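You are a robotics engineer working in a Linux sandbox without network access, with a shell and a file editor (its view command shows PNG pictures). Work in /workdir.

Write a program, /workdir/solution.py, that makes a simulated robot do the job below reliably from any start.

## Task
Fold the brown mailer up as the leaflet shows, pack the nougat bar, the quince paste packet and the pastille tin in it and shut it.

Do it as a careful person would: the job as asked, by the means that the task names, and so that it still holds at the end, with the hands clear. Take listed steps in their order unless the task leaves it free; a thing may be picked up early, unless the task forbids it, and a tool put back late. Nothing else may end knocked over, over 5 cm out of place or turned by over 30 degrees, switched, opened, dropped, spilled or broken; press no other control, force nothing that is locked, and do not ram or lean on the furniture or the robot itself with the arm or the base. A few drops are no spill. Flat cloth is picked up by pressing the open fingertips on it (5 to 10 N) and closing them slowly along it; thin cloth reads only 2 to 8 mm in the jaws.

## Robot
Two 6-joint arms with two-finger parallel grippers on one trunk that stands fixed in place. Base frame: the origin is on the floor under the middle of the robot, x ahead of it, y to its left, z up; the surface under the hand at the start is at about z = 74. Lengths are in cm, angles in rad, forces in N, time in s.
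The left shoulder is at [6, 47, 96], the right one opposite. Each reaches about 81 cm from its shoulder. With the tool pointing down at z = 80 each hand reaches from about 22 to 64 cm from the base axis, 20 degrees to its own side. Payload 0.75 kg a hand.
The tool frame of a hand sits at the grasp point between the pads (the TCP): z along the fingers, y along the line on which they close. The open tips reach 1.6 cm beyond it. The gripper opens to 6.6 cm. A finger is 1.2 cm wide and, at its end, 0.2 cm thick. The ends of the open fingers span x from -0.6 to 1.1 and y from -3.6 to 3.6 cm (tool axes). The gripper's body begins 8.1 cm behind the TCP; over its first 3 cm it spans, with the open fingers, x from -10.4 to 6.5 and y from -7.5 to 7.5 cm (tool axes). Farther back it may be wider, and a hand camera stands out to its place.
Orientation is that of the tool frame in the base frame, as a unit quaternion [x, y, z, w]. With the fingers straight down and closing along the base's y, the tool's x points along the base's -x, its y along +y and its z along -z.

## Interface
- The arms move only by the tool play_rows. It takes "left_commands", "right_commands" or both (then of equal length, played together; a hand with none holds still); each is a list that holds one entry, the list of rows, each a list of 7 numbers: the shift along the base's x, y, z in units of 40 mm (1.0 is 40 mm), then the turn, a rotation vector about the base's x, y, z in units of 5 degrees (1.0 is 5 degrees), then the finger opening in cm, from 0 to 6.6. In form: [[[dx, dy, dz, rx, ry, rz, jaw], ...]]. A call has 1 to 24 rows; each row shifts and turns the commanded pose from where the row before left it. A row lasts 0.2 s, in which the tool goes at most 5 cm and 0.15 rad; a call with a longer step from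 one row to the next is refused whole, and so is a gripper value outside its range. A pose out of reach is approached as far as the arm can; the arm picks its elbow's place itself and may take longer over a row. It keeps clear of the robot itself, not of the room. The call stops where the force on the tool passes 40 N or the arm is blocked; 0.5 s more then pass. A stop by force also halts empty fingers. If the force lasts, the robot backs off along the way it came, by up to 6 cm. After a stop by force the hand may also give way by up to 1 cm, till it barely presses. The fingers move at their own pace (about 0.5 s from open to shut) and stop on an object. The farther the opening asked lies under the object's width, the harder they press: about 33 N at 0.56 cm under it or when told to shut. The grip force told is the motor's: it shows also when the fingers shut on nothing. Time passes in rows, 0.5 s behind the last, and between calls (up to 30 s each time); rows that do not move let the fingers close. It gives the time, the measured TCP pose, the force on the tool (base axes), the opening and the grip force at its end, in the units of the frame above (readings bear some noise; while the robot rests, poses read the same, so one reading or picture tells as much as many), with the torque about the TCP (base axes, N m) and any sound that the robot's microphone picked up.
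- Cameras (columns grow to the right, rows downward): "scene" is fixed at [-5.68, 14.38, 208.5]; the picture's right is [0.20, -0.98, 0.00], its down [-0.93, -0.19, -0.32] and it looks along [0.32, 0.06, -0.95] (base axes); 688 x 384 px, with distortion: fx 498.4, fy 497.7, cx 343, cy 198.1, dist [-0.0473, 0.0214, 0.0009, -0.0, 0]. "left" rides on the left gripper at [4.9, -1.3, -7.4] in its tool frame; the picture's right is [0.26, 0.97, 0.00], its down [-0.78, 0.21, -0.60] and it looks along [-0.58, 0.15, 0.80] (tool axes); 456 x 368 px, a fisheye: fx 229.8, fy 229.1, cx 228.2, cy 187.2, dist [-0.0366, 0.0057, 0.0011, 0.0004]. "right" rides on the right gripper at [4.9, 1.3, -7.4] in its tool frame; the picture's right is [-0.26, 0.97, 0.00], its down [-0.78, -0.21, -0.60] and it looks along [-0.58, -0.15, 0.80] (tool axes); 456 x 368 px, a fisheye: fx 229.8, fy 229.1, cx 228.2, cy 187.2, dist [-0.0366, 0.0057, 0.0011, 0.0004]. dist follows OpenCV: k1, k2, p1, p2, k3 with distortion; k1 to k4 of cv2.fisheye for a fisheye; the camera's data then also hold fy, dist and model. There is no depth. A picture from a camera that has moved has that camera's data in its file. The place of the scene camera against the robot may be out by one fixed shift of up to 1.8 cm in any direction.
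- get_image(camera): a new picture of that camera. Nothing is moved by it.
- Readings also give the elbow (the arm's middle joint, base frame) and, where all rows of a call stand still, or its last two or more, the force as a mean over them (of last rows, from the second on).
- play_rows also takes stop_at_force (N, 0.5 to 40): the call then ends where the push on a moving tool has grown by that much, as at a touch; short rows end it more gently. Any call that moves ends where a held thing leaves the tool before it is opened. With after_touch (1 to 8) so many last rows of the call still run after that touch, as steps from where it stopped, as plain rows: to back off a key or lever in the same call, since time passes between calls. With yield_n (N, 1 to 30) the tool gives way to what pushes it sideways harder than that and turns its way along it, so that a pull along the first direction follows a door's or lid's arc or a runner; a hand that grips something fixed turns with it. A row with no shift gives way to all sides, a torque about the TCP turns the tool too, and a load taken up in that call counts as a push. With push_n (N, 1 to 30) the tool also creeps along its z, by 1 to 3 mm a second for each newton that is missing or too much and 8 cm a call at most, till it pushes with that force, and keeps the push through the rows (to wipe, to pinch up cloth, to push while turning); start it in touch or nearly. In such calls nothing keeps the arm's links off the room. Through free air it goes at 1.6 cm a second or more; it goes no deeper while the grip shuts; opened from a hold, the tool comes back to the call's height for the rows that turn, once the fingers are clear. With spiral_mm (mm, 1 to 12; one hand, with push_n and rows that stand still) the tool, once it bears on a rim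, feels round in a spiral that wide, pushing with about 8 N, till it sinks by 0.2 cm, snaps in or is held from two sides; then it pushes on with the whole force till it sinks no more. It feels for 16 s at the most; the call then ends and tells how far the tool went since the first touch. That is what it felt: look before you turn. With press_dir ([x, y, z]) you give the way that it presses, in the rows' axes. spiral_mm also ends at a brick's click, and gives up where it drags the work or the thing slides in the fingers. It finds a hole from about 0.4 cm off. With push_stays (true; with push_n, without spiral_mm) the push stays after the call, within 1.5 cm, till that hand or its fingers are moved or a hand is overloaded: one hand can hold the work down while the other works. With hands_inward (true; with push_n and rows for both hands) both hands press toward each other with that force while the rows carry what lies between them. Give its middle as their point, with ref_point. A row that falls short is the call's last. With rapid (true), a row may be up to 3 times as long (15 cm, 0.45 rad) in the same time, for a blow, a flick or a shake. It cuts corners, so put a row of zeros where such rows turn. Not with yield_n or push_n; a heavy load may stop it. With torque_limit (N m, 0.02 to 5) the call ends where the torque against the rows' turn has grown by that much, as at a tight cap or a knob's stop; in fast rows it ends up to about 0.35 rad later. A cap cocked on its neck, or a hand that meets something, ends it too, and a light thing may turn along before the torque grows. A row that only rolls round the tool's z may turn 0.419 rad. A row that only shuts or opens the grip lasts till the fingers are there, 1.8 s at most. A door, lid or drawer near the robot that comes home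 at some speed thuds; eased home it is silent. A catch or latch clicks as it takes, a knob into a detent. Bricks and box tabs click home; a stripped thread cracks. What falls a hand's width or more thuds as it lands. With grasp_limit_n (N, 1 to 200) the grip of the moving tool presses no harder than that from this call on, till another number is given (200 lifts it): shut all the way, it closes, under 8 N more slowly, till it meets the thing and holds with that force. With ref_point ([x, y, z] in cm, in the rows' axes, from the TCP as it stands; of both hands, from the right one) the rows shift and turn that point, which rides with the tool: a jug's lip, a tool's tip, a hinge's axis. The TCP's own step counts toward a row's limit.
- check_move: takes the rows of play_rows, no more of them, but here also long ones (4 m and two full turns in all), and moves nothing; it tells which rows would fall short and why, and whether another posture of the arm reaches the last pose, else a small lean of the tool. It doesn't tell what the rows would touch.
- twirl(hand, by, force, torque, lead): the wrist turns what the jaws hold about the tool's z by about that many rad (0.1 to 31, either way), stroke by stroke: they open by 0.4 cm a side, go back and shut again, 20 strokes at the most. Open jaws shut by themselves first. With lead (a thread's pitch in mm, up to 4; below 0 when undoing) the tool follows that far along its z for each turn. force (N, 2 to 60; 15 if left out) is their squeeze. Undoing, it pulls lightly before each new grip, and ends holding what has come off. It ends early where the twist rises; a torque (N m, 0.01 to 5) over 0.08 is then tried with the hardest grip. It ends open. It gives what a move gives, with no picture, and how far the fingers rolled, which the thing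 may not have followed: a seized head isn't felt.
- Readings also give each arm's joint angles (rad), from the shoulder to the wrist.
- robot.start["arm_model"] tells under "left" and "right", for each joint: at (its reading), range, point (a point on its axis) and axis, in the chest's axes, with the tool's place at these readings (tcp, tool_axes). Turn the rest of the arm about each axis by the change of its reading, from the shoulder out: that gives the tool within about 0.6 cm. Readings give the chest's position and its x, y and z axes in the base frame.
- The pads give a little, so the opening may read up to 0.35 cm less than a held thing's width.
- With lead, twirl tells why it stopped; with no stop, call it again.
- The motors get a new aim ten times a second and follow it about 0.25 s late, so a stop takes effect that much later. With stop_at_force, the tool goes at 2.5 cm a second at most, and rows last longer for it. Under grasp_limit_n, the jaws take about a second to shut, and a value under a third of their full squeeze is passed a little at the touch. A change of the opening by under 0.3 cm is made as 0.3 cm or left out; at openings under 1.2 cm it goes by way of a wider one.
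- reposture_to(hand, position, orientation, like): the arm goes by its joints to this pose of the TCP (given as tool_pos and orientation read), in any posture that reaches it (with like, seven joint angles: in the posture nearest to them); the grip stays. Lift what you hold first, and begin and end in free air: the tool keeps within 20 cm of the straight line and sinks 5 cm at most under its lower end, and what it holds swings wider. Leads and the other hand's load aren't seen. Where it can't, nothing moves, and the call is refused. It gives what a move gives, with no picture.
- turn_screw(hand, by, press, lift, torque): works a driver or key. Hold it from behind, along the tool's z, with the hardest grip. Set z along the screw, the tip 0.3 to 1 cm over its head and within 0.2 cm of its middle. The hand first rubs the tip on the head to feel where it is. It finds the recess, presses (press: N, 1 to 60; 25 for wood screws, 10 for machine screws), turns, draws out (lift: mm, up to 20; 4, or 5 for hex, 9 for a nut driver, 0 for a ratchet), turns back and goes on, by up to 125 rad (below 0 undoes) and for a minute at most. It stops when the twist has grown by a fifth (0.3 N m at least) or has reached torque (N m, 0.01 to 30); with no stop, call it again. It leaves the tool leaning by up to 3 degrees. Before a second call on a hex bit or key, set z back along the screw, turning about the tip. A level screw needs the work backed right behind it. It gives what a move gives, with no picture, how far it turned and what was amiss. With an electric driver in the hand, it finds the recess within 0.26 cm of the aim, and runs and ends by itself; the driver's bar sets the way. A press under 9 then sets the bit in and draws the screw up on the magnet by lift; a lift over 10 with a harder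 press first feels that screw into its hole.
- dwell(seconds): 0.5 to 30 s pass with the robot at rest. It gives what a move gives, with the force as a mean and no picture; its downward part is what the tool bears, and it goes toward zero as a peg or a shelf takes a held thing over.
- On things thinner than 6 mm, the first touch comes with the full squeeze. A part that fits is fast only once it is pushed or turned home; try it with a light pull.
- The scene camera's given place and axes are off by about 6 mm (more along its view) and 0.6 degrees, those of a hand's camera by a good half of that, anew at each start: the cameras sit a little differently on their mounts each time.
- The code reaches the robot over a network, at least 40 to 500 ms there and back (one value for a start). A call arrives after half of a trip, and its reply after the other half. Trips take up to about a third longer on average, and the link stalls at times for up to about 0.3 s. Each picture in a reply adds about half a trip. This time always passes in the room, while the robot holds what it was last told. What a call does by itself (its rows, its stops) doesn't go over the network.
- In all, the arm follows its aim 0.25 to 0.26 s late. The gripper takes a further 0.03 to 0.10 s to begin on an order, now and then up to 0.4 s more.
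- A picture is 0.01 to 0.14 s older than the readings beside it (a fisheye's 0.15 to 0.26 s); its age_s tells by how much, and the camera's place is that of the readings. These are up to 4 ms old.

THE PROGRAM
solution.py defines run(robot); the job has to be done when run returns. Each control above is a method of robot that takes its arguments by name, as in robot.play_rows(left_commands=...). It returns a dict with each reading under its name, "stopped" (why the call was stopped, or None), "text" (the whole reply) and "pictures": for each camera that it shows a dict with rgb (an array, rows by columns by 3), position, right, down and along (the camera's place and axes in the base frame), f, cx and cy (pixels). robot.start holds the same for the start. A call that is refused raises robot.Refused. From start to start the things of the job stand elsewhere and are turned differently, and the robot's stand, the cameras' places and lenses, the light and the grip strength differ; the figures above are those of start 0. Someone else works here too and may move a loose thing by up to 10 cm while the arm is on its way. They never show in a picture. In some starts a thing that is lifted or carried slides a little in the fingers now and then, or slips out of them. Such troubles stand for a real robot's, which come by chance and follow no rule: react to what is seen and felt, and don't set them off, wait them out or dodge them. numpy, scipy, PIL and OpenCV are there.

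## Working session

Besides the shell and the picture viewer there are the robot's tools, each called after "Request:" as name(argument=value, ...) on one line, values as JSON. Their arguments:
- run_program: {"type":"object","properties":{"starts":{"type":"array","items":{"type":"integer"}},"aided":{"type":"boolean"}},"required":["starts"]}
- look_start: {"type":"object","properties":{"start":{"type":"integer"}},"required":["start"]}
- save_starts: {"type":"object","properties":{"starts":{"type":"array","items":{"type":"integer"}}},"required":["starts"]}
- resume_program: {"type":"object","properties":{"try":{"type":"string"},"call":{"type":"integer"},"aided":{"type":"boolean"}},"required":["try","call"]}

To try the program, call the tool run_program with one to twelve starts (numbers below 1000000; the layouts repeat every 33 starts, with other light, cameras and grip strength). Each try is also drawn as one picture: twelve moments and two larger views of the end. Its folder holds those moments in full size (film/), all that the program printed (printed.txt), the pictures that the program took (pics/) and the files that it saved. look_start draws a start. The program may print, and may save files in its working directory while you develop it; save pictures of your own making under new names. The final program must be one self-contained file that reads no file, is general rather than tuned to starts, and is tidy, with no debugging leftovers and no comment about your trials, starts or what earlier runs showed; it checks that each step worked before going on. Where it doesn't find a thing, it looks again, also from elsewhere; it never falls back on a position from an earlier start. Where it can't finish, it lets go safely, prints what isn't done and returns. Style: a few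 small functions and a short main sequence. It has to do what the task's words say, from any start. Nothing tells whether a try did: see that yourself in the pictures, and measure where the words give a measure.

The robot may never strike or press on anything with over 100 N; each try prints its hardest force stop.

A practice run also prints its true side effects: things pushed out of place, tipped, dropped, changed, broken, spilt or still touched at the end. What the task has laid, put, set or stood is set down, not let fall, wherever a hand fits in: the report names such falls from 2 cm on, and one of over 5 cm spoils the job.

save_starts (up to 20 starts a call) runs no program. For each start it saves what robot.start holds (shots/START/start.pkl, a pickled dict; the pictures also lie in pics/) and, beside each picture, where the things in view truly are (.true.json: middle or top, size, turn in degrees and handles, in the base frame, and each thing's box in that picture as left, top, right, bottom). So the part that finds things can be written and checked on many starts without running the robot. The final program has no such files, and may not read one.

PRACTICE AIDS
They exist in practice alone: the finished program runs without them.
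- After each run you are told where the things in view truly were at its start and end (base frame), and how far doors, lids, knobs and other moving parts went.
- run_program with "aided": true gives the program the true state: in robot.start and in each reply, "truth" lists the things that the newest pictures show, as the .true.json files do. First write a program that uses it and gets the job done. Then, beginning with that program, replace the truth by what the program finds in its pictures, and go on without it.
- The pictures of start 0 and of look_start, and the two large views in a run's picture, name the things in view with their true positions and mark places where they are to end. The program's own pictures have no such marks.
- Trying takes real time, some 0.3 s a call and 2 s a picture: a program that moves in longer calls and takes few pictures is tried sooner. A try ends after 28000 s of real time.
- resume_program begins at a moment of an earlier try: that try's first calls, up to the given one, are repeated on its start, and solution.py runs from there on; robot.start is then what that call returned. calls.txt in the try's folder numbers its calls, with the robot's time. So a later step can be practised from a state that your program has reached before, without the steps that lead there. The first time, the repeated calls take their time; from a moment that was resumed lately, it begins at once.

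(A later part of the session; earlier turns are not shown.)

```bash
cd /workdir; ls; wc -l *.py
```

```text
build.py
cam.py
comp.py
dev.py
exp.py
exp2.py
exp_.py
fake.py
fing.py
fing2.py
fing3.py
fitfric.py
fitk.py
hands.py
jt.py
kin.py
l.sh
lg.sh
lib0.py
loc.py
log.txt
mk.py
mont.py
motion.py
parts
pics
pnp.py
prim.py
rq.py
runs
shots
sim.py
solution.py
start0
tmp
top.py
vision.py
vt.py
   725 build.py
    22 cam.py
    25 comp.py
    67 dev.py
   117 exp.py
    98 exp2.py
    98 exp_.py
    37 fake.py
    25 fing.py
    43 fing2.py
    11 fing3.py
    22 fitfric.py
    17 fitk.py
    96 hands.py
    15 jt.py
    25 kin.py
    80 lib0.py
    13 loc.py
     8 mk.py
    15 mont.py
   209 motion.py
    51 pnp.py
    36 prim.py
    10 rq.py
   173 sim.py
   728 solution.py
    12 top.py
   228 vision.py
    22 vt.py
  3028 total
```

```bash
cd /workdir; cat motion.py hands.py
```

```text
import numpy as np
import cv2
from scipy.optimize import least_squares
from scipy.spatial.transform import Rotation as Rot

X, Y, Z = np.eye(3)
HANDS = ('left', 'right')
JOINTS = [0, 1, 3, 4, 5, 6]                 # the readings list one joint that is fixed
TIP = np.array([0.4, 0.0, 1.55])            # middle of the fingers' ends, in tool axes
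SLACK = np.array([0.003, 0.016, 0.008, 0.002, 0.005, 0.002])   # lag of each joint by friction, rad


class Failed(Exception):
    pass


def unit(v):
    return np.asarray(v, float) / np.linalg.norm(v)


def turn(axis, deg):
    return cv2.Rodrigues(unit(axis) * np.radians(deg))[0]


def frame(z, y):
    z = unit(z)
    y = unit(y - z * np.dot(y, z))
    return np.column_stack([np.cross(y, z), y, z])


def rotvec(R):
    return Rot.from_matrix(R).as_rotvec()


class Arm:
    """Kinematics of one arm, and what it was last told."""

    def __init__(self, start, hand):
        model, chest = start['arm_model'][hand], np.array(start['chest position'])
        self.q0 = np.array(model['at'])[JOINTS]
        self.range = np.array(model['range'])[JOINTS]
        self.points = np.array(model['point'])[JOINTS] + chest
        self.axes = np.array([unit(model['axis'][j]) for j in JOINTS])
        self.cross = [np.cross(np.eye(3), a) for a in self.axes]
        self.R0 = Rot.from_matrix(np.array(model['tool_axes']).T).as_matrix()
        self.tip0 = np.array(model['tcp']) + chest + self.R0 @ TIP
        self.hand = hand
        self.zero = np.zeros(6)             # true joint angles less their readings
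        self.sag = np.zeros(6)              # command less reading, apart from friction
        self.way = np.zeros(6)              # the way each joint last turned
        self.crept = False                  # force control has shifted the command
        self.read(start)
        self.told = self.q.copy()
        self.aim = self.pose()
        self.jaw = min(6.6, self.opening)

    def read(self, reply):
        R = Rot.from_quat(reply[self.hand + '_orientation']).as_matrix()
        q = np.array(reply[self.hand + '_joint angles'])[JOINTS]
        self.q = self.ik(reply[self.hand + '_tool_pos'] + R @ TIP, R, q)[0] if abs(q[4]) > 0.3 else q
        self.opening = reply[self.hand + '_opening']
        self.force = np.array(reply[self.hand + '_force'])

    def fk(self, q):
        R, t, points, axes = np.eye(3), np.zeros(3), [], []
        for a, K, p, d in zip(self.axes, self.cross, self.points, q - self.q0):
            points.append(R @ p + t)
            axes.append(R @ a)
            step = np.eye(3) + np.sin(d) * K + (1 - np.cos(d)) * K @ K
            t, R = t + R @ (p - step @ p), R @ step
        tip, axes = R @ self.tip0 + t, np.array(axes)
        return tip, R @ self.R0, np.vstack([np.cross(axes, tip - np.array(points)).T, axes.T])

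    def ik(self, tip, R, q):
        for _ in range(60):
            p, S, J = self.fk(q)
            miss = np.r_[tip - p, 20 * rotvec(R @ S.T)]
            if np.abs(miss).max() < 2e-3:
                break
            J[3:] *= 20
            d = np.linalg.solve(J.T @ J + 0.05 * np.eye(6), J.T @ miss)
            q = q + d * min(1, 0.3 / np.abs(d).max())
        return q, np.abs(miss).max()

    def posture(self, tip, R):
        """Joint angles for a pose, with the wrist bent the usual way; None if it is out of reach."""
        for roll, spin in ((0, 0), (0, 2), (0, -2), (1.5, -1), (-1.5, 1)):
            q, miss = self.ik(tip, R, np.array([0.8 if self.hand == 'right' else -0.8, 0.5, 1.3, roll, 1.2, spin]))
            if q[4] < 0:
                q = q * [1, 1, 1, 1, -1, 1] + [0, 0, 0, np.pi, 0, np.pi]
            q = (q + np.pi) % (2 * np.pi) - np.pi
            if miss < 0.1 and self.allows(q, 0.03):
                return q
        return None

    def allows(self, q, margin=0):
        return np.all(q - self.zero > self.range[:, 0] + margin) and np.all(q - self.zero < self.range[:, 1] - margin)

    def pose(self):
        return self.fk(self.q + self.zero)[:2]

    def follow(self, shift):
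        """Book a shift of the command that force control has made."""
        tip, R, _ = self.fk(self.told)
        self.told, self.aim = self.ik(tip + shift, R, self.told)[0], (self.aim[0] + shift, self.aim[1])

    def commands(self, poses, lead=True):
        """Joint commands that lead the soft, rubbing joints through these true poses."""
        q, mark, out = self.q + self.zero, self.q + self.zero, []
        for tip, R, _ in poses:
            q, miss = self.ik(tip, R, q)
            if miss > 0.3 or not self.allows(q):
                raise Failed(f'the {self.hand} hand cannot reach {np.round(tip)} {miss:.1f} {q.round(2)}')
            moved = (np.abs(q - mark) > 0.003) & lead
            self.way = np.where(moved, np.sign(q - mark), self.way)
            mark = np.where(moved, q, mark)
            out.append((q - self.zero + self.sag + SLACK * self.way, self.way))
        return out


def spread(paths, step, angle):
    """Cut the hands' paths of (tip, R, jaw) into common steps."""
    n = max(map(len, paths.values()))
    paths = {h: p + [p[-1]] * (n - len(p)) for h, p in paths.items()}
    out = {h: [] for h in paths}
    for k in range(1, n):
        legs = {h: (p[k][0] - p[k - 1][0], rotvec(p[k][1] @ p[k - 1][1].T)) for h, p in paths.items()}
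        m = int(max(max(np.linalg.norm(d) / step, np.linalg.norm(w) / angle) for d, w in legs.values()) + 0.999) or 1
        for h, (d, w) in legs.items():
            tip, R, jaw = paths[h][k - 1]
            out[h] += [(tip + d * t, Rot.from_rotvec(w * t).as_matrix() @ R, jaw * (1 - t) + paths[h][k][2] * t)
                       for t in np.arange(1, m + 1) / m]
    return out


class Body:
    """Both arms, moved by the true poses of their fingertips."""

    def __init__(self, robot):
        self.robot = robot
        self.arm = {h: Arm(robot.start, h) for h in HANDS}
        self.heard = ''

    def note(self, reply):
        for arm in self.arm.values():
            arm.read(reply)
        self.heard += reply['text']

    def move(self, paths, step=2.5, angle=0.11, rest=0, free=False, lead=True, **force):
        """Take each hand through its waypoints (tip, R, jaw); None or a missing item stays as it was."""
        full = {}
        for h, path in paths.items():
            full[h] = [(*self.arm[h].aim, self.arm[h].jaw)]
            for point in path:
                point = tuple(point) + (None,) * (3 - len(point))
                full[h].append(tuple(a if b is None else b for a, b in zip(full[h][-1], point)))
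        poses = {h: p + p[-1:] * rest for h, p in spread(full, step, angle).items()}
        plan = {h: self.arm[h].commands(p, lead) for h, p in poses.items()}
        before = {h: self.arm[h].q for h in paths}
        rows = {h: self.rows(self.arm[h], plan[h], poses[h]) for h in paths}
        for k in range(0, len(next(iter(rows.values()))), 24):
            reply = self.robot.play_rows(**{h + '_commands': [r[k:k + 24]] for h, r in rows.items()}, **force)
            self.note(reply)
            if reply['stopped'] or 'out of reach' in reply['text']:
                for h in paths:
                    arm = self.arm[h]
                    arm.told, arm.aim, arm.way = arm.q.copy(), arm.pose(), np.zeros(6)
                    arm.crept = False
                print('STOP', reply['stopped'] or [v for k, v in reply.items() if 'reach' in k])
                return False
        for h in paths:
            arm = self.arm[h]
            arm.told, arm.aim, arm.jaw = plan[h][-1][0], poses[h][-1][:2], poses[h][-1][2]
            off = arm.pose()[0] - arm.aim[0]
            if 'push_n' in force:
                arm.follow(unit(force['press_dir']) * (off @ unit(force['press_dir'])))
                arm.crept = True
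            elif free and arm.crept:
                arm.follow(off)
                arm.crept = False
            elif free:
                lag = arm.told - arm.q
                sliding = (arm.q - before[h]) * arm.way > 0.002
                arm.sag = np.where(sliding, lag - SLACK * arm.way, np.clip(arm.sag, lag - SLACK, lag + SLACK))
        return True

    def swing(self, hand, tip, R):
        """Waypoints to a pose by way of the joints, so that the wrist turns the way it can."""
        arm = self.arm[hand]
        q0, q1 = arm.q + arm.zero, arm.posture(tip, R)
        if q1 is None:
            raise Failed(f'the {hand} hand cannot reach {np.round(tip)}')
        path = []
        for t in np.linspace(0, 1, int(np.abs(q1 - q0).max() / 0.1) + 2)[1:]:
            p, S, _ = arm.fk(q0 + t * (q1 - q0))
            path.append((np.r_[p[:2], max(p[2], arm.aim[0][2] * (1 - t) + tip[2] * t)], S))
        return path

    @staticmethod
    def rows(arm, plan, poses):
        rows, (p0, R0, _) = [], arm.fk(arm.told)
        for (q, _), (_, _, jaw) in zip(plan, poses):
            p, R, _ = arm.fk(q)
            shift, spin = (p - R @ TIP) - (p0 - R0 @ TIP), rotvec(R @ R0.T)
            cut = min(1, 4.9 / (np.linalg.norm(shift) + 1e-9), 0.148 / (np.linalg.norm(spin) + 1e-9))
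            rows.append([float(v) for v in (*shift * cut / 4, *np.degrees(spin) * cut / 5, np.clip(jaw, 0, 6.6))])
            R1 = Rot.from_rotvec(spin * cut).as_matrix() @ R0
            p0, R0 = p0 - R0 @ TIP + shift * cut + R1 @ TIP, R1
        return rows
SIDE = {'left': -1, 'right': 1}
OTHER = {'left': 'right', 'right': 'left'}


def tool(lean, tilt, eye=-Y):
    """Tool axes: the fingers lean `tilt` degrees off the vertical toward `lean`, the camera is on the side `eye`."""
    z = unit([*lean, 0]) * np.sin(np.radians(tilt)) - Z * np.cos(np.radians(tilt))
    return frame(z, np.cross(z, eye))


def polar(r, deg):
    return r * np.array([np.cos(np.radians(deg)), np.sin(np.radians(deg))])


def finger(point, R, jaw, side):
    """The waypoint that puts the tip of the finger toward `side` on a point."""
    return np.asarray(point, float) - R[:, 1] * np.sign(R[:, 1] @ side) * jaw / 2, R, jaw


class Hands(Body):
    """Moves in the mailer's frame. Points are given for the right hand, and mirrored for the left."""

    def __init__(self, robot):
        super().__init__(robot)
        self.x = unknown()
        for hand, arm in self.arm.items():
            self.x[hand + ' mount'] = camera_mount([View(hand, robot.start['pictures'][hand], arm)])

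    def axes(self, hand):
        return turn(Z, self.x['pose'][3]) * [SIDE[hand], 1, 1]

    def at(self, hand):
        return (self.arm[hand].pose()[0] - self.x['pose'][:3]) @ self.axes(hand)

    def aim(self, hand):
        return (self.arm[hand].aim[0] - self.x['pose'][:3]) @ self.axes(hand)

    def placed(self, hand, path):
        B, out = self.axes(hand), []
        for p, R, jaw in (tuple(w) + (None,) * (3 - len(w)) for w in path):
            out.append((None if p is None else self.x['pose'][:3] + B @ p,
                        None if R is None else B @ R * [1, SIDE[hand], 1], jaw))
        return out

    def go(self, hand, *path, **how):
        if 'press_dir' in how:
            how['press_dir'] = [float(v) for v in self.axes(hand) @ how['press_dir']]
        return self.move({hand: self.placed(hand, path)}, **how)

    def fly(self, hand, first, *path):
        """A quick move through free air."""
        tip, R, jaw = self.placed(hand, [first])[0]
        way = [(*w, jaw) for w in self.swing(hand, tip, R)] + self.placed(hand, path)
        return self.move({hand: way}, step=4, angle=0.14, free=True)

    def view(self, camera):
        return View(camera, self.picture(camera), self.arm.get(camera))

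    def picture(self, camera):
        return self.robot.get_image(camera=camera)['pictures'][camera]

    def look(self, *hands, creases={}):
        """Find the mailer again: roughly from above, then closely with these hands' cameras."""
        views = [self.view(c) for c in ('scene', *hands)]
        self.x, _ = fit(views[:1], self.x, {'pose': [2, 2, 0.001, 6]}, (12, 7, 4, 2.5))
        self.x, support = fit(views, self.x, {'pose': [0.5, 0.5, 0.001, 1.5], **creases}, (8, 4, 2.5))
        return support

    def calibrate(self):
        """Find the joints' offsets from pictures of the flat blank."""
        views = []
        for point, R in (((13, -3, 12), tool((-1, 0), 5)), ((17, 6, 7), tool((-1, 0), 40)),
                         ((14, 0, 10), tool((-1, 0.5), 15, (1, 0, 0)))):
            self.move({h: [(*w, 6.6) for w in self.swing(h, *self.placed(h, [(point, R)])[0][:2])] for h in HANDS},
                      step=4, angle=0.14, rest=1, free=True)
            views += [self.view(h) for h in HANDS]
        for hand in HANDS:
            self.x[hand + ' mount'] = camera_mount([v for v in views if v.name == hand])
        self.x, support = fit(views, self.x, {'pose': [1, 1, 0.001, 2], 'left joints': 0.03, 'right joints': 0.03},
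                              (30, 20, 12, 6, 3, 2.5))
        for hand, arm in self.arm.items():
            arm.zero = self.x[hand + ' joints']
            arm.aim = arm.pose()
        self.x, _ = fit([self.view('scene')], self.x, {'scene': [1.3, 1.3, 1.3, 0.01, 0.01, 0.01]}, (16, 10, 6, 3, 2.5))
        return support

    def hold(self, hand, u, v, R, jaw=0, force=13):
        """Press the card on the table with the fingertips, and keep it so."""
        self.fly(hand, ((u, v, 10), R, jaw))
        self.go(hand, ((u, v, 0.7),), free=True, rest=1)
        self.go(hand, (None,), rest=6, push_n=force, press_dir=-Z, push_stays=True)

    def up(self, hand, by=(0, 0, 9)):
        start = self.aim(hand)
        self.go(hand, (start + 3 * unit(by),), step=0.7, free=True)
        self.go(hand, (np.r_[start[:2], self.aim(hand)[2] - 3 * unit(by)[2]] + by,), free=True)
```

```bash
cd /workdir; cat dev.py exp.py mk.py l.sh lg.sh loc.py
```

```text
import builtins, pickle, copy, base64, zlib
np.set_printoptions(suppress=True,precision=2,linewidth=200)
LOCAL='PAR' in globals()
LOG=open('log.txt','w')
def print(*a):
    builtins.print(*a,file=LOG,flush=True)
    if globals().get('ECHO'): builtins.print(*a)
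SHORT={'front':'F','back':'B','lid':'lid','tuck':'tuck'}
for s_,S_ in (('left','L'),('right','R')):
    for a_,b_ in (('outer','o'),('top','t'),('inner','i'),('front ear','fe'),('back ear','be'),('wing','w')): SHORT[s_+' '+a_]=S_+b_
def crease_name(n): return n[13:].replace('wall top','top').replace(' wall','').replace(' flap','').replace('lid wing','wing')
def devify(Base):
  class Dev(Base):
    def __init__(s,robot):
        s.truth={}; s.fresh=set(); s.t=0; s.calls=0; s.shots=[]; s.marks={}; s.stops=0; s.take(robot.start); s.model={k:robot.start.get(k) for k in robot.start if k not in('pictures','truth')}; super().__init__(robot)
    def take(s,rep):
        s.fresh=set()
        for t in rep.get('truth',[]) or []: s.truth[t['name']]=t; s.fresh.add(t['name'])
    def note(s,rep):
        super().note(rep); s.last={k:np.array(v) for k,v in rep.items() if k.endswith('torque')}; s.take(rep); s.t=rep['time_s']; s.calls+=1
        x=[l for l in rep['text'].split('\n') if l and not l.startswith(('left_','right_','chest','time_s','left joints','right joints','stopped','stops so far','left hand out','right hand out','scene','picture'))]
        if x: print('TEXT',x)
    def move(s,*a,**k):
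        ok=super().move(*a,**k); s.stops+=(not ok)
        if s.stops>globals().get('STOPS',3): raise Failed('too many stops')
        return ok
    def ang(s): return {crease_name(n):t['now'] for n,t in s.truth.items() if 'now' in t}
    def pose(s): m=s.truth['brown mailer']; return np.array([*m['centre'][:2],74,m['yaw']])
    def cheat(s): s.x.update(s.ang())
    def picture(s,c):
        rep=s.robot.get_image(camera=c); s.calls+=1; s.take(rep)
        return rep['pictures'][c]
    def view(s,c):
        v=super().view(c)
        if not LOCAL:
            s.shots.append(dict(cam=c,pic={**v.data,'rgb':cv2.imencode('.png',np.asarray(v.data['rgb']))[1]},q=getattr(v,'q',None),opening=getattr(v,'opening',None),x=dict(s.x),ang=s.ang(),fresh={crease_name(n) for n in s.fresh},truth=dict(s.truth),t=s.t,tag=getattr(s,'tag','')))
        return v
    def mark(s,name):
        d={k:v for k,v in s.__dict__.items() if k not in('robot','arm','shots','marks')}; d['heard']=''
        s.marks[name]=copy.deepcopy(dict(job=d,arm={h:a.__dict__ for h,a in s.arm.items()})); print('==',name,'call',s.calls,'t',s.t)
        if LOCAL: s.robot.store(name,s.marks[name])
    @classmethod
    def restore(cls,robot,mark):
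        s=cls.__new__(cls); s.__dict__.update(mark['job']); s.robot=robot; s.shots=[]; s.marks={}; s.arm={}; s.stops=0
        for h,d in mark['arm'].items(): s.arm[h]=Arm.__new__(Arm); s.arm[h].__dict__.update(d)
        return s
    def dump(s): pickle.dump(dict(model=s.model,shots=s.shots),open('views.pkl','wb')); pickle.dump(s.marks,open('marks.pkl','wb'))
    def state(s):
        m=s.truth.get('brown mailer')
        if not m: return ''
        d=(s.x['pose']-s.pose()-s.bias)[[0,1,3]]
        return f"box{d.round(1)}{'t%.0f'%m['tilt'] if m['tilt']>.5 else ''} "+' '.join(f"{SHORT[crease_name(n)]}={t['now']:.0f}{'' if n in s.fresh else '?'}" for n,t in s.truth.items() if 'now' in t and abs(t['now'])>1.5)
    def show(s,tag,h,snap=True,**kw):
        a=s.arm[h]; s.tag=tag
        print(tag,h[0],s.at(h).round(1),'e',(s.at(h)-s.aim(h)).round(1),'F',(a.force@s.axes(h)).round(),s.state())
        if snap and LOCAL: s.robot.snap(tag,**kw)
  return Dev
def play(Job,robot,STEPS):
    R=globals().get('RESUME'); names=[n for n,_ in STEPS]; last=globals().get('LAST') or names[-1]
    b=Job.restore(robot,R[1]) if R else Job(robot)
    try:
        for name,step in STEPS[names.index(R[0]) if R else 0:names.index(last)+1]: b.mark(name); step(b)
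        b.mark((names+['end'])[names.index(last)+1])
    except Failed as e: print('FAILED',e)
    except Exception:
        import traceback; print(traceback.format_exc())
    finally: print('time',b.t); b.dump()
FLAT={**dict.fromkeys(CREASES,0.0),'pose':np.zeros(4)}
def ramp(a,*knots): return [np.interp(a,[k[0] for k in knots],[k[i] for k in knots]) for i in range(1,len(knots[0]))]
def riding(panel,point,R,jaw,angles):
    S,t=fold({**FLAT,**angles})[panel]; return S@point+t,S@R,jaw
class Job(devify(Hands)):
    bias=np.zeros(4)
    def see(s,*cams):
        if not LOCAL: s.picture('scene')
        s.cheat(); n=s.look(*cams); d=s.x['pose']-s.pose()-s.bias; print('  look',n,d[[0,1,3]])
        if np.abs(d[:2]).max()>.6 or abs(d[3])>2.5: s.x['pose']=s.pose()+s.bias; print('  LOST')
    def peek(s):
        if not LOCAL: s.view('scene')
    def both(s,make,**how): return s.move({h:s.placed(h,make(h)) for h in HANDS},**how)
    def drag(s,goal):
        R=tool((-1,0.35),18); s.move({h:[(*w,0) for w in s.swing(h,*s.placed(h,[((14,0,7),R)])[0][:2])] for h in HANDS},step=4,angle=.14,free=True)
        s.both(lambda h:[((14,0,0.5),)],free=True,rest=1); s.both(lambda h:[(None,)],rest=6,push_n=4,press_dir=[0,0,-1]); s.show('press','left',False)
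        start=s.x['pose']; path={h:[] for h in HANDS}
        for t in np.linspace(0,1,6)[1:]:
            s.x['pose']=start+t*(goal-start)
            for h in HANDS: path[h]+=s.placed(h,[((14,0,0.35),R)])
        s.move(path,step=1.2,rest=1,push_n=3,press_dir=[0,0,-1]); s.show('dragged','left'); s.show('dragged','right',False)
        s.both(lambda h:[((14,0,4),)],step=1,free=True); s.both(lambda h:[((15,0,10),None,6.6)],free=True); s.see(*HANDS)
    def scoop(s,h,hinge,out,L,lean,name,to,variants):
        arm=s.arm[h]
        for n,(tilt,N,P) in enumerate(variants):
            R=lean(tilt); W=lambda r,z,jaw=6.6:finger(np.r_[np.add(hinge,r*out[:2]),z],R,jaw,out)
            if n==0: s.fly(h,W(L+1,6),W(L+.6,1.5)); s.see(h)
            s.go(h,W(L+.55,1.2),W(L+.55,.3),step=.8,free=True); s.go(h,(None,),rest=3,push_n=2,press_dir=-Z); s.show(f'down {tilt,N,P}',h,False)
            p=s.aim(h); s.go(h,(p-P*Z,),(None,None,4.4),rest=2); s.peek(); s.view(h); s.show('on',h,False); s.go(h,(None,None,0),rest=3,grasp_limit_n=N); s.show('in',h,False); print('   jaw',arm.opening)
            if arm.opening>1:
                H=polar(L,to)[1]; up=lambda z:(p+z*Z-out*(L-np.sqrt(L*L-max(0,z-.3)**2)),)
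                s.go(h,*[up(z) for z in np.linspace(-.1,1.5,8)]); s.peek(); s.show('rise',h,False); print('   jaw',arm.opening)
                if arm.opening>.3: s.go(h,*[up(z) for z in np.linspace(1.5,H+.3,7)[1:]]); s.peek(); s.show('rise',h); print('   jaw',arm.opening)
            p=s.aim(h); s.go(h,(p+.5*out+.5*Z,None,6.6),W(L+1.3,max(3,p[2])),W(L+1.3,1.8),step=1.2,free=True,grasp_limit_n=200); s.see(h); s.show('off',h,False); A=s.ang()
            if A[name]+(A[h+' top']+2*A[h+' outer'] if 'inner' in name else 0)>9: return
        raise Failed('scoop')
VAR=[(8,2,.1),(8,4,.1),(12,3,.2),(8,3,.3),(8,6,.1),(12,4,.3)]
def variants(b,k=0):
    i=b.__dict__.setdefault('seed',int(abs(b.bias[3])*1e4))+k; return [VAR[(i+j)%len(VAR)] for j in range(4)]
def place(b):
    print('calib',b.calibrate(),b.x['pose']-b.pose(),np.degrees(b.x['left joints']),np.degrees(b.x['right joints'])); b.bias=b.x['pose']-b.pose()
    shift(b,39,2,-88)
def shift(b,x,y=0,yaw=-91.):
    goal=np.array([x,y,74,yaw])
    for _ in range(3):
        d=np.abs(b.x['pose']-goal)
        if d[0]<.8 and d[1]<1.5 and d[3]<3: break
        b.drag(goal)
def stand(b,h,u,v,R,jaw=6.6,force=16):
    b.hold(h,u,v,R,jaw,force); b.show('hold',h,False); R0=b.arm[h].pose()[1]
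    def say(t): S=b.axes(h).T@b.arm[h].pose()[1]; print('  ',t,'level',np.degrees(S[2,1]).round(2),'z',b.at(h)[2].round(3),'F',b.arm[h].force@b.axes(h),'T',np.round(b.last[h+'_torque']@b.axes(h),2) if not LOCAL else '')
    say('pressed')
    if not LOCAL:
        if globals().get('ROCK'):
            for a in(4,2,0,-2,-4,-2,0,2,4,0): b.go(h,(None,turn(R[:,0],a)@R),rest=4,push_n=force,press_dir=-Z,lead=False); say(f'rock {a}')
        for _ in range(2): b.go(h,(None,),rest=8,push_n=force,press_dir=-Z,yield_n=2,push_stays=True); say('yield')
def front(b):
    h='right'; U=5.5; b.hold('left',1,2.3,tool((-1,0),33,-Y),0,17); b.show('hold','left',False)
    b.scoop(h,(U,-5.65),-Y,6.45,lambda t:tool((0,1),t,-X),'front',38,variants(b))
    def W(a):
        r,low,tilt,pitch,jaw=ramp(a,(20,6.45,1.2,8,0,6.6),(45,6.45,1.2,14,0,6.6),(70,5.6,.3,20,5,5),(110,5,0,20,15,3),(150,5,0,15,20,3),(190,5,0,10,20,3)); p=polar(r,a)+polar(.135,a-90)-[0,low]
        return finger((U,-5.65-p[0],p[1]+.135),turn(Y,pitch)@tool((0,1),tilt,-X),jaw,-Y)
    a0=20; b.go(h,finger((U,-13,1.0),tool((0,1),8,-X),6.6,-Y),free=True)
    for a1 in(95,125,138,'dwell',70):
        if a1=='dwell': b.note(b.robot.dwell(seconds=20)); b.peek(); b.show('dwelt',h); continue
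        b.go(h,*[W(a) for a in np.linspace(a0,a1,9)],step=1.2,rest=1,free=a1==95); b.peek(); b.show(f'front {a1}',h); a0=a1
    b.up(h); b.up('left'); b.see(*HANDS); b.show('out',h)
def lid_pose(back,u=7,jaw=None,off=0):
    v,lid,rise,pitch,gap=ramp(back,(0,16.5,0,30,-3,6.6),(20,16.5,3,28,8,6.6),(55,15.5,4,20,18,4),(85,15,4,10,25,3))
    R=turn(Z,pitch)@tool((-1,0),90,Y); jaw=gap if jaw is None else jaw; A={'back':back,'lid':lid}
    p=riding('right wing',np.array([u,v,0]),R,0,{**A,'right wing':rise})[0]; S=fold({**FLAT,**A,'right wing':rise})['right wing'][0]; R=S@R
    return p-off*R[:,2]+S[:,2]*(jaw+.27)/2,R,jaw
def wing(b):
    h='right'; shift(b,35,3,-97); b.hold('left',3,17.5,tool((-1,.5),32),0,10); b.show('hold','left',False)
    b.scoop(h,(8.25,18.6),X,5.65,lambda t:tool((-1,0),t+4),'right wing',33,variants(b,1))
def carry(b,h,a0,*to,u=7):
    for a1 in to:
        b.go(h,*[lid_pose(a,u) for a in np.linspace(a0,a1,6)[1:]],step=1.2,rest=1); b.peek(); b.show(f'back {a1}',h); a0=a1
def back(b):
    h='right'; b.up('left',(3,-4,12)); b.hold('left',2,-1.9,tool((-1,0),24,Y),0,15); b.show('hold','left',False)
    R=lid_pose(0)[1]; W=lambda u,z:finger((u,16.5,z),R,6.6,X)
    b.go(h,((17,17,9),),free=True); b.fly(h,W(17,6),W(15,1.5)); b.see(h); b.go(h,W(14.8,.7),step=1,free=True); b.go(h,W(10.6,.6),step=.8); b.show('under',h)
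    carry(b,h,0,42,u=10.4); b.go(h,lid_pose(20,10.4),W(10.4,1.3),W(7,1.3),step=1.2); b.peek(); b.show('deeper',h); carry(b,h,12,55,88,38)
def behind(a,off=0):
    u,r,gap,*d=ramp(a,(35,6.3,8.8,.9,.84,.25,.48),(90,6.3,8.3,.55,.76,.35,.55),(120,5,7.5,.45,.55,.3,.78),(140,3,6,.3,.35,.2,.9),(160,3,5.5,.2,.3,.1,.95))
    p=polar(r,a)+polar(gap,a-90); d=unit(d); return np.array([u,5.65+p[0],.135+p[1]])+off*d,frame(-d,np.cross(-d,-Y)),0
def over(b):
    h='right'; b.go(h,lid_pose(38,7,5),lid_pose(38,7,5,9),free=True); b.up('left',(0,-1,10)); b.see(h); stand(b,'left',19,0,tool((-1,0),28,-X))
    a0=b.x['back']-8; p,R,_=behind(a0); b.fly(h,(p+(11,2,2),R,0),(p+(8,0,0),)); b.go(h,(p,),step=1.5,free=True); b.show('behind',h)
    for a1 in(90,120,138,148,'dwell',70):
        if a1=='dwell': b.note(b.robot.dwell(seconds=20)); b.peek(); b.show('dwelt',h); continue
        b.go(h,*[behind(a) for a in np.linspace(a0,a1,6)[1:]],step=1.2,rest=1); b.peek(); b.show(f'back {a1}',h); a0=a1
    b.go(h,(behind(70)[0]+(10,0,2),),free=True); b.up('left'); b.see(*HANDS); b.show('out',h)
def ears(b,h,ws=(1,-1)):
    for w in ws:
        R=tool((-1,0),52)
        def W(a,z=2.2): p=polar(3.6,a)+polar(.7,a-90)*(1 if a<60 else .5); return (9+p[0],w*(5.65-p[1]),z),R,0
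        b.fly(h,((19,w*8.5,7),R,0),((16.5,w*8.5,2.5),)); b.go(h,((12.6,w*8.2,2.2),),free=True); a0=0
        for a1 in(60,110,150):
            b.go(h,*[W(a) for a in np.linspace(a0,a1,6)],step=.8,rest=1); b.show(f'ear {a1}',h,at=(5,0,3),zoom=1.4); a0=a1
        b.go(h,*[W(a) for a in(120,90)],((14,w*2.5,2.5),),((19,w*2.5,6),),step=1.2); b.see(h); b.show('out',h,at=(5,0,3),zoom=1.4)
def rears(b): b.hold('left',2,0,tool((-1,.2),30,Y)); ears(b,'right')
def side(b,h):
    b.scoop(h,(16.3,0),X,6.62,lambda t:tool((-1,0),t),h+' inner',60,variants(b,2))
def tips(P,Q):
    d=np.subtract(Q,P); return (P[0]+d[0]/2,0,P[1]+d[1]/2),tool((-1,0),np.degrees(np.arctan2(-d[1],d[0]))),np.hypot(*d)
ROLL=[((19,2.3),(19.9,1.1)),((16.3,5.2),(17.9,2.1)),((12.6,7.4),(14.1,3.3)),((10,8.1),(11.7,4.2)),((7.2,8.4),(10.1,4.9)),((5.4,6.6),(9.7,4.6)),((5.6,4.3),(9.7,3.4)),((6.9,3),(9.6,2.8)),((8,2.6),(9.5,2.6))]
def roll(b,h):
    kw=dict(eye=(9,-24,26),at=(10*SIDE[h],0,4),zoom=1.3)
    b.go(h,tips((25,4),(25.9,2.8)),tips((23,2.2),(23.9,1)),step=1,free=True)
    for P,Q in ROLL: b.go(h,tips(P,Q),step=.5); b.show('roll',h,**kw)
    b.go(h,(None,None,0),rest=4); b.show('pinch',h,**kw); print('opening',b.arm[h].opening)
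    b.go(h,(None,None,4),rest=2); b.show('open',h,**kw); b.up(h); b.view(h); b.view('scene'); b.show('out',h)
STEPS=[('place',place),('front',front),('wing',wing),('back',back),('over',over),('rears',rears),('rside',lambda b:side(b,'right')),('rroll',lambda b:roll(b,'right'))]
class Start(Job):
    def __init__(s,robot): super().__init__(robot); s.x['pose']=s.pose()
def run(robot): play(Start,robot,STEPS)
"""python mk.py [RUN STEP] [to=STEP] [NAME=val]: write solution.py (dev build), to be resumed from that run's mark"""
import sys,pickle,base64,zlib
a=[x for x in sys.argv[1:] if '=' not in x]; kw=dict(x.split('=') for x in sys.argv[1:] if '=' in x)
src='\n\n'.join(open(p).read() for p in open('parts').read().split())+f"\nLAST={kw.pop('to',None)!r}\n"+''.join(f'{k}={v}\n' for k,v in kw.items())
if a:
    m=pickle.load(open(f'runs/{a[0]}/marks.pkl','rb'))[a[1]]; print('resume at call',m['job']['calls'],'t',m['job']['t'])
    src+=f"RESUME={a[1]!r},pickle.loads(zlib.decompress(base64.b64decode({base64.b64encode(zlib.compress(pickle.dumps(m)))!r})))\n"
open('solution.py','w').write(src)
#!/bin/bash
python loc.py "$@" | cut -c1-150 | grep -v "^press\|^drag\|look\|jaw\|^in \|^on \|^down\|^rise" | sed 's/ F \[[^]]*\]//' | awk '/!!/{k=$4" "$5" "$6" "$7" "$8; if(s[k]++)next}1' | head -${N:-45}
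#!/bin/bash
d=${1:-$(ls -d runs/* | tail -1)}; echo $d; cut -c1-${2:-170} $d/log.txt | grep -v "^press\|^dragged\|  look"
"""python loc.py START [x,y,yaw|-] [par=val ...] [at=STEP to=STEP]: build and run on my stand-in"""
import sim,sys,time,os,traceback,pickle
PARTS=open('parts').read().split(); src='\n\n'.join(open(p).read() for p in PARTS); open('build.py','w').write(src)
def val(v):
    try: return eval(v,{},{})
    except Exception: return v
a=sys.argv[1:]; pose=eval(a[1]) if len(a)>1 and a[1]!='-' else None; par={k:val(v) for k,v in(x.split('=') for x in a[2:])}
r=sim.Robot(int(a[0]),par,pose); r.key=f"/workdir/tmp/ck_{par.get('ck',a[0])}_"; os.chdir('tmp'); G={'ECHO':par.get('echo',1),'PAR':par,'LAST':par.get('to')}; t=time.time()
if 'at' in par: G['RESUME']=par['at'],r.load(par['at'])
try: exec(compile(src,'/workdir/build.py','exec'),G); G['run'](r)
except Exception: traceback.print_exc()
print('real',round(time.time()-t),'calls',r.n,'hardest',round(r.hard))
if r.film: r.film=r.film[par.get('f0',0):][:30]; r.save(par.get('out','a')+'.png',6)
```

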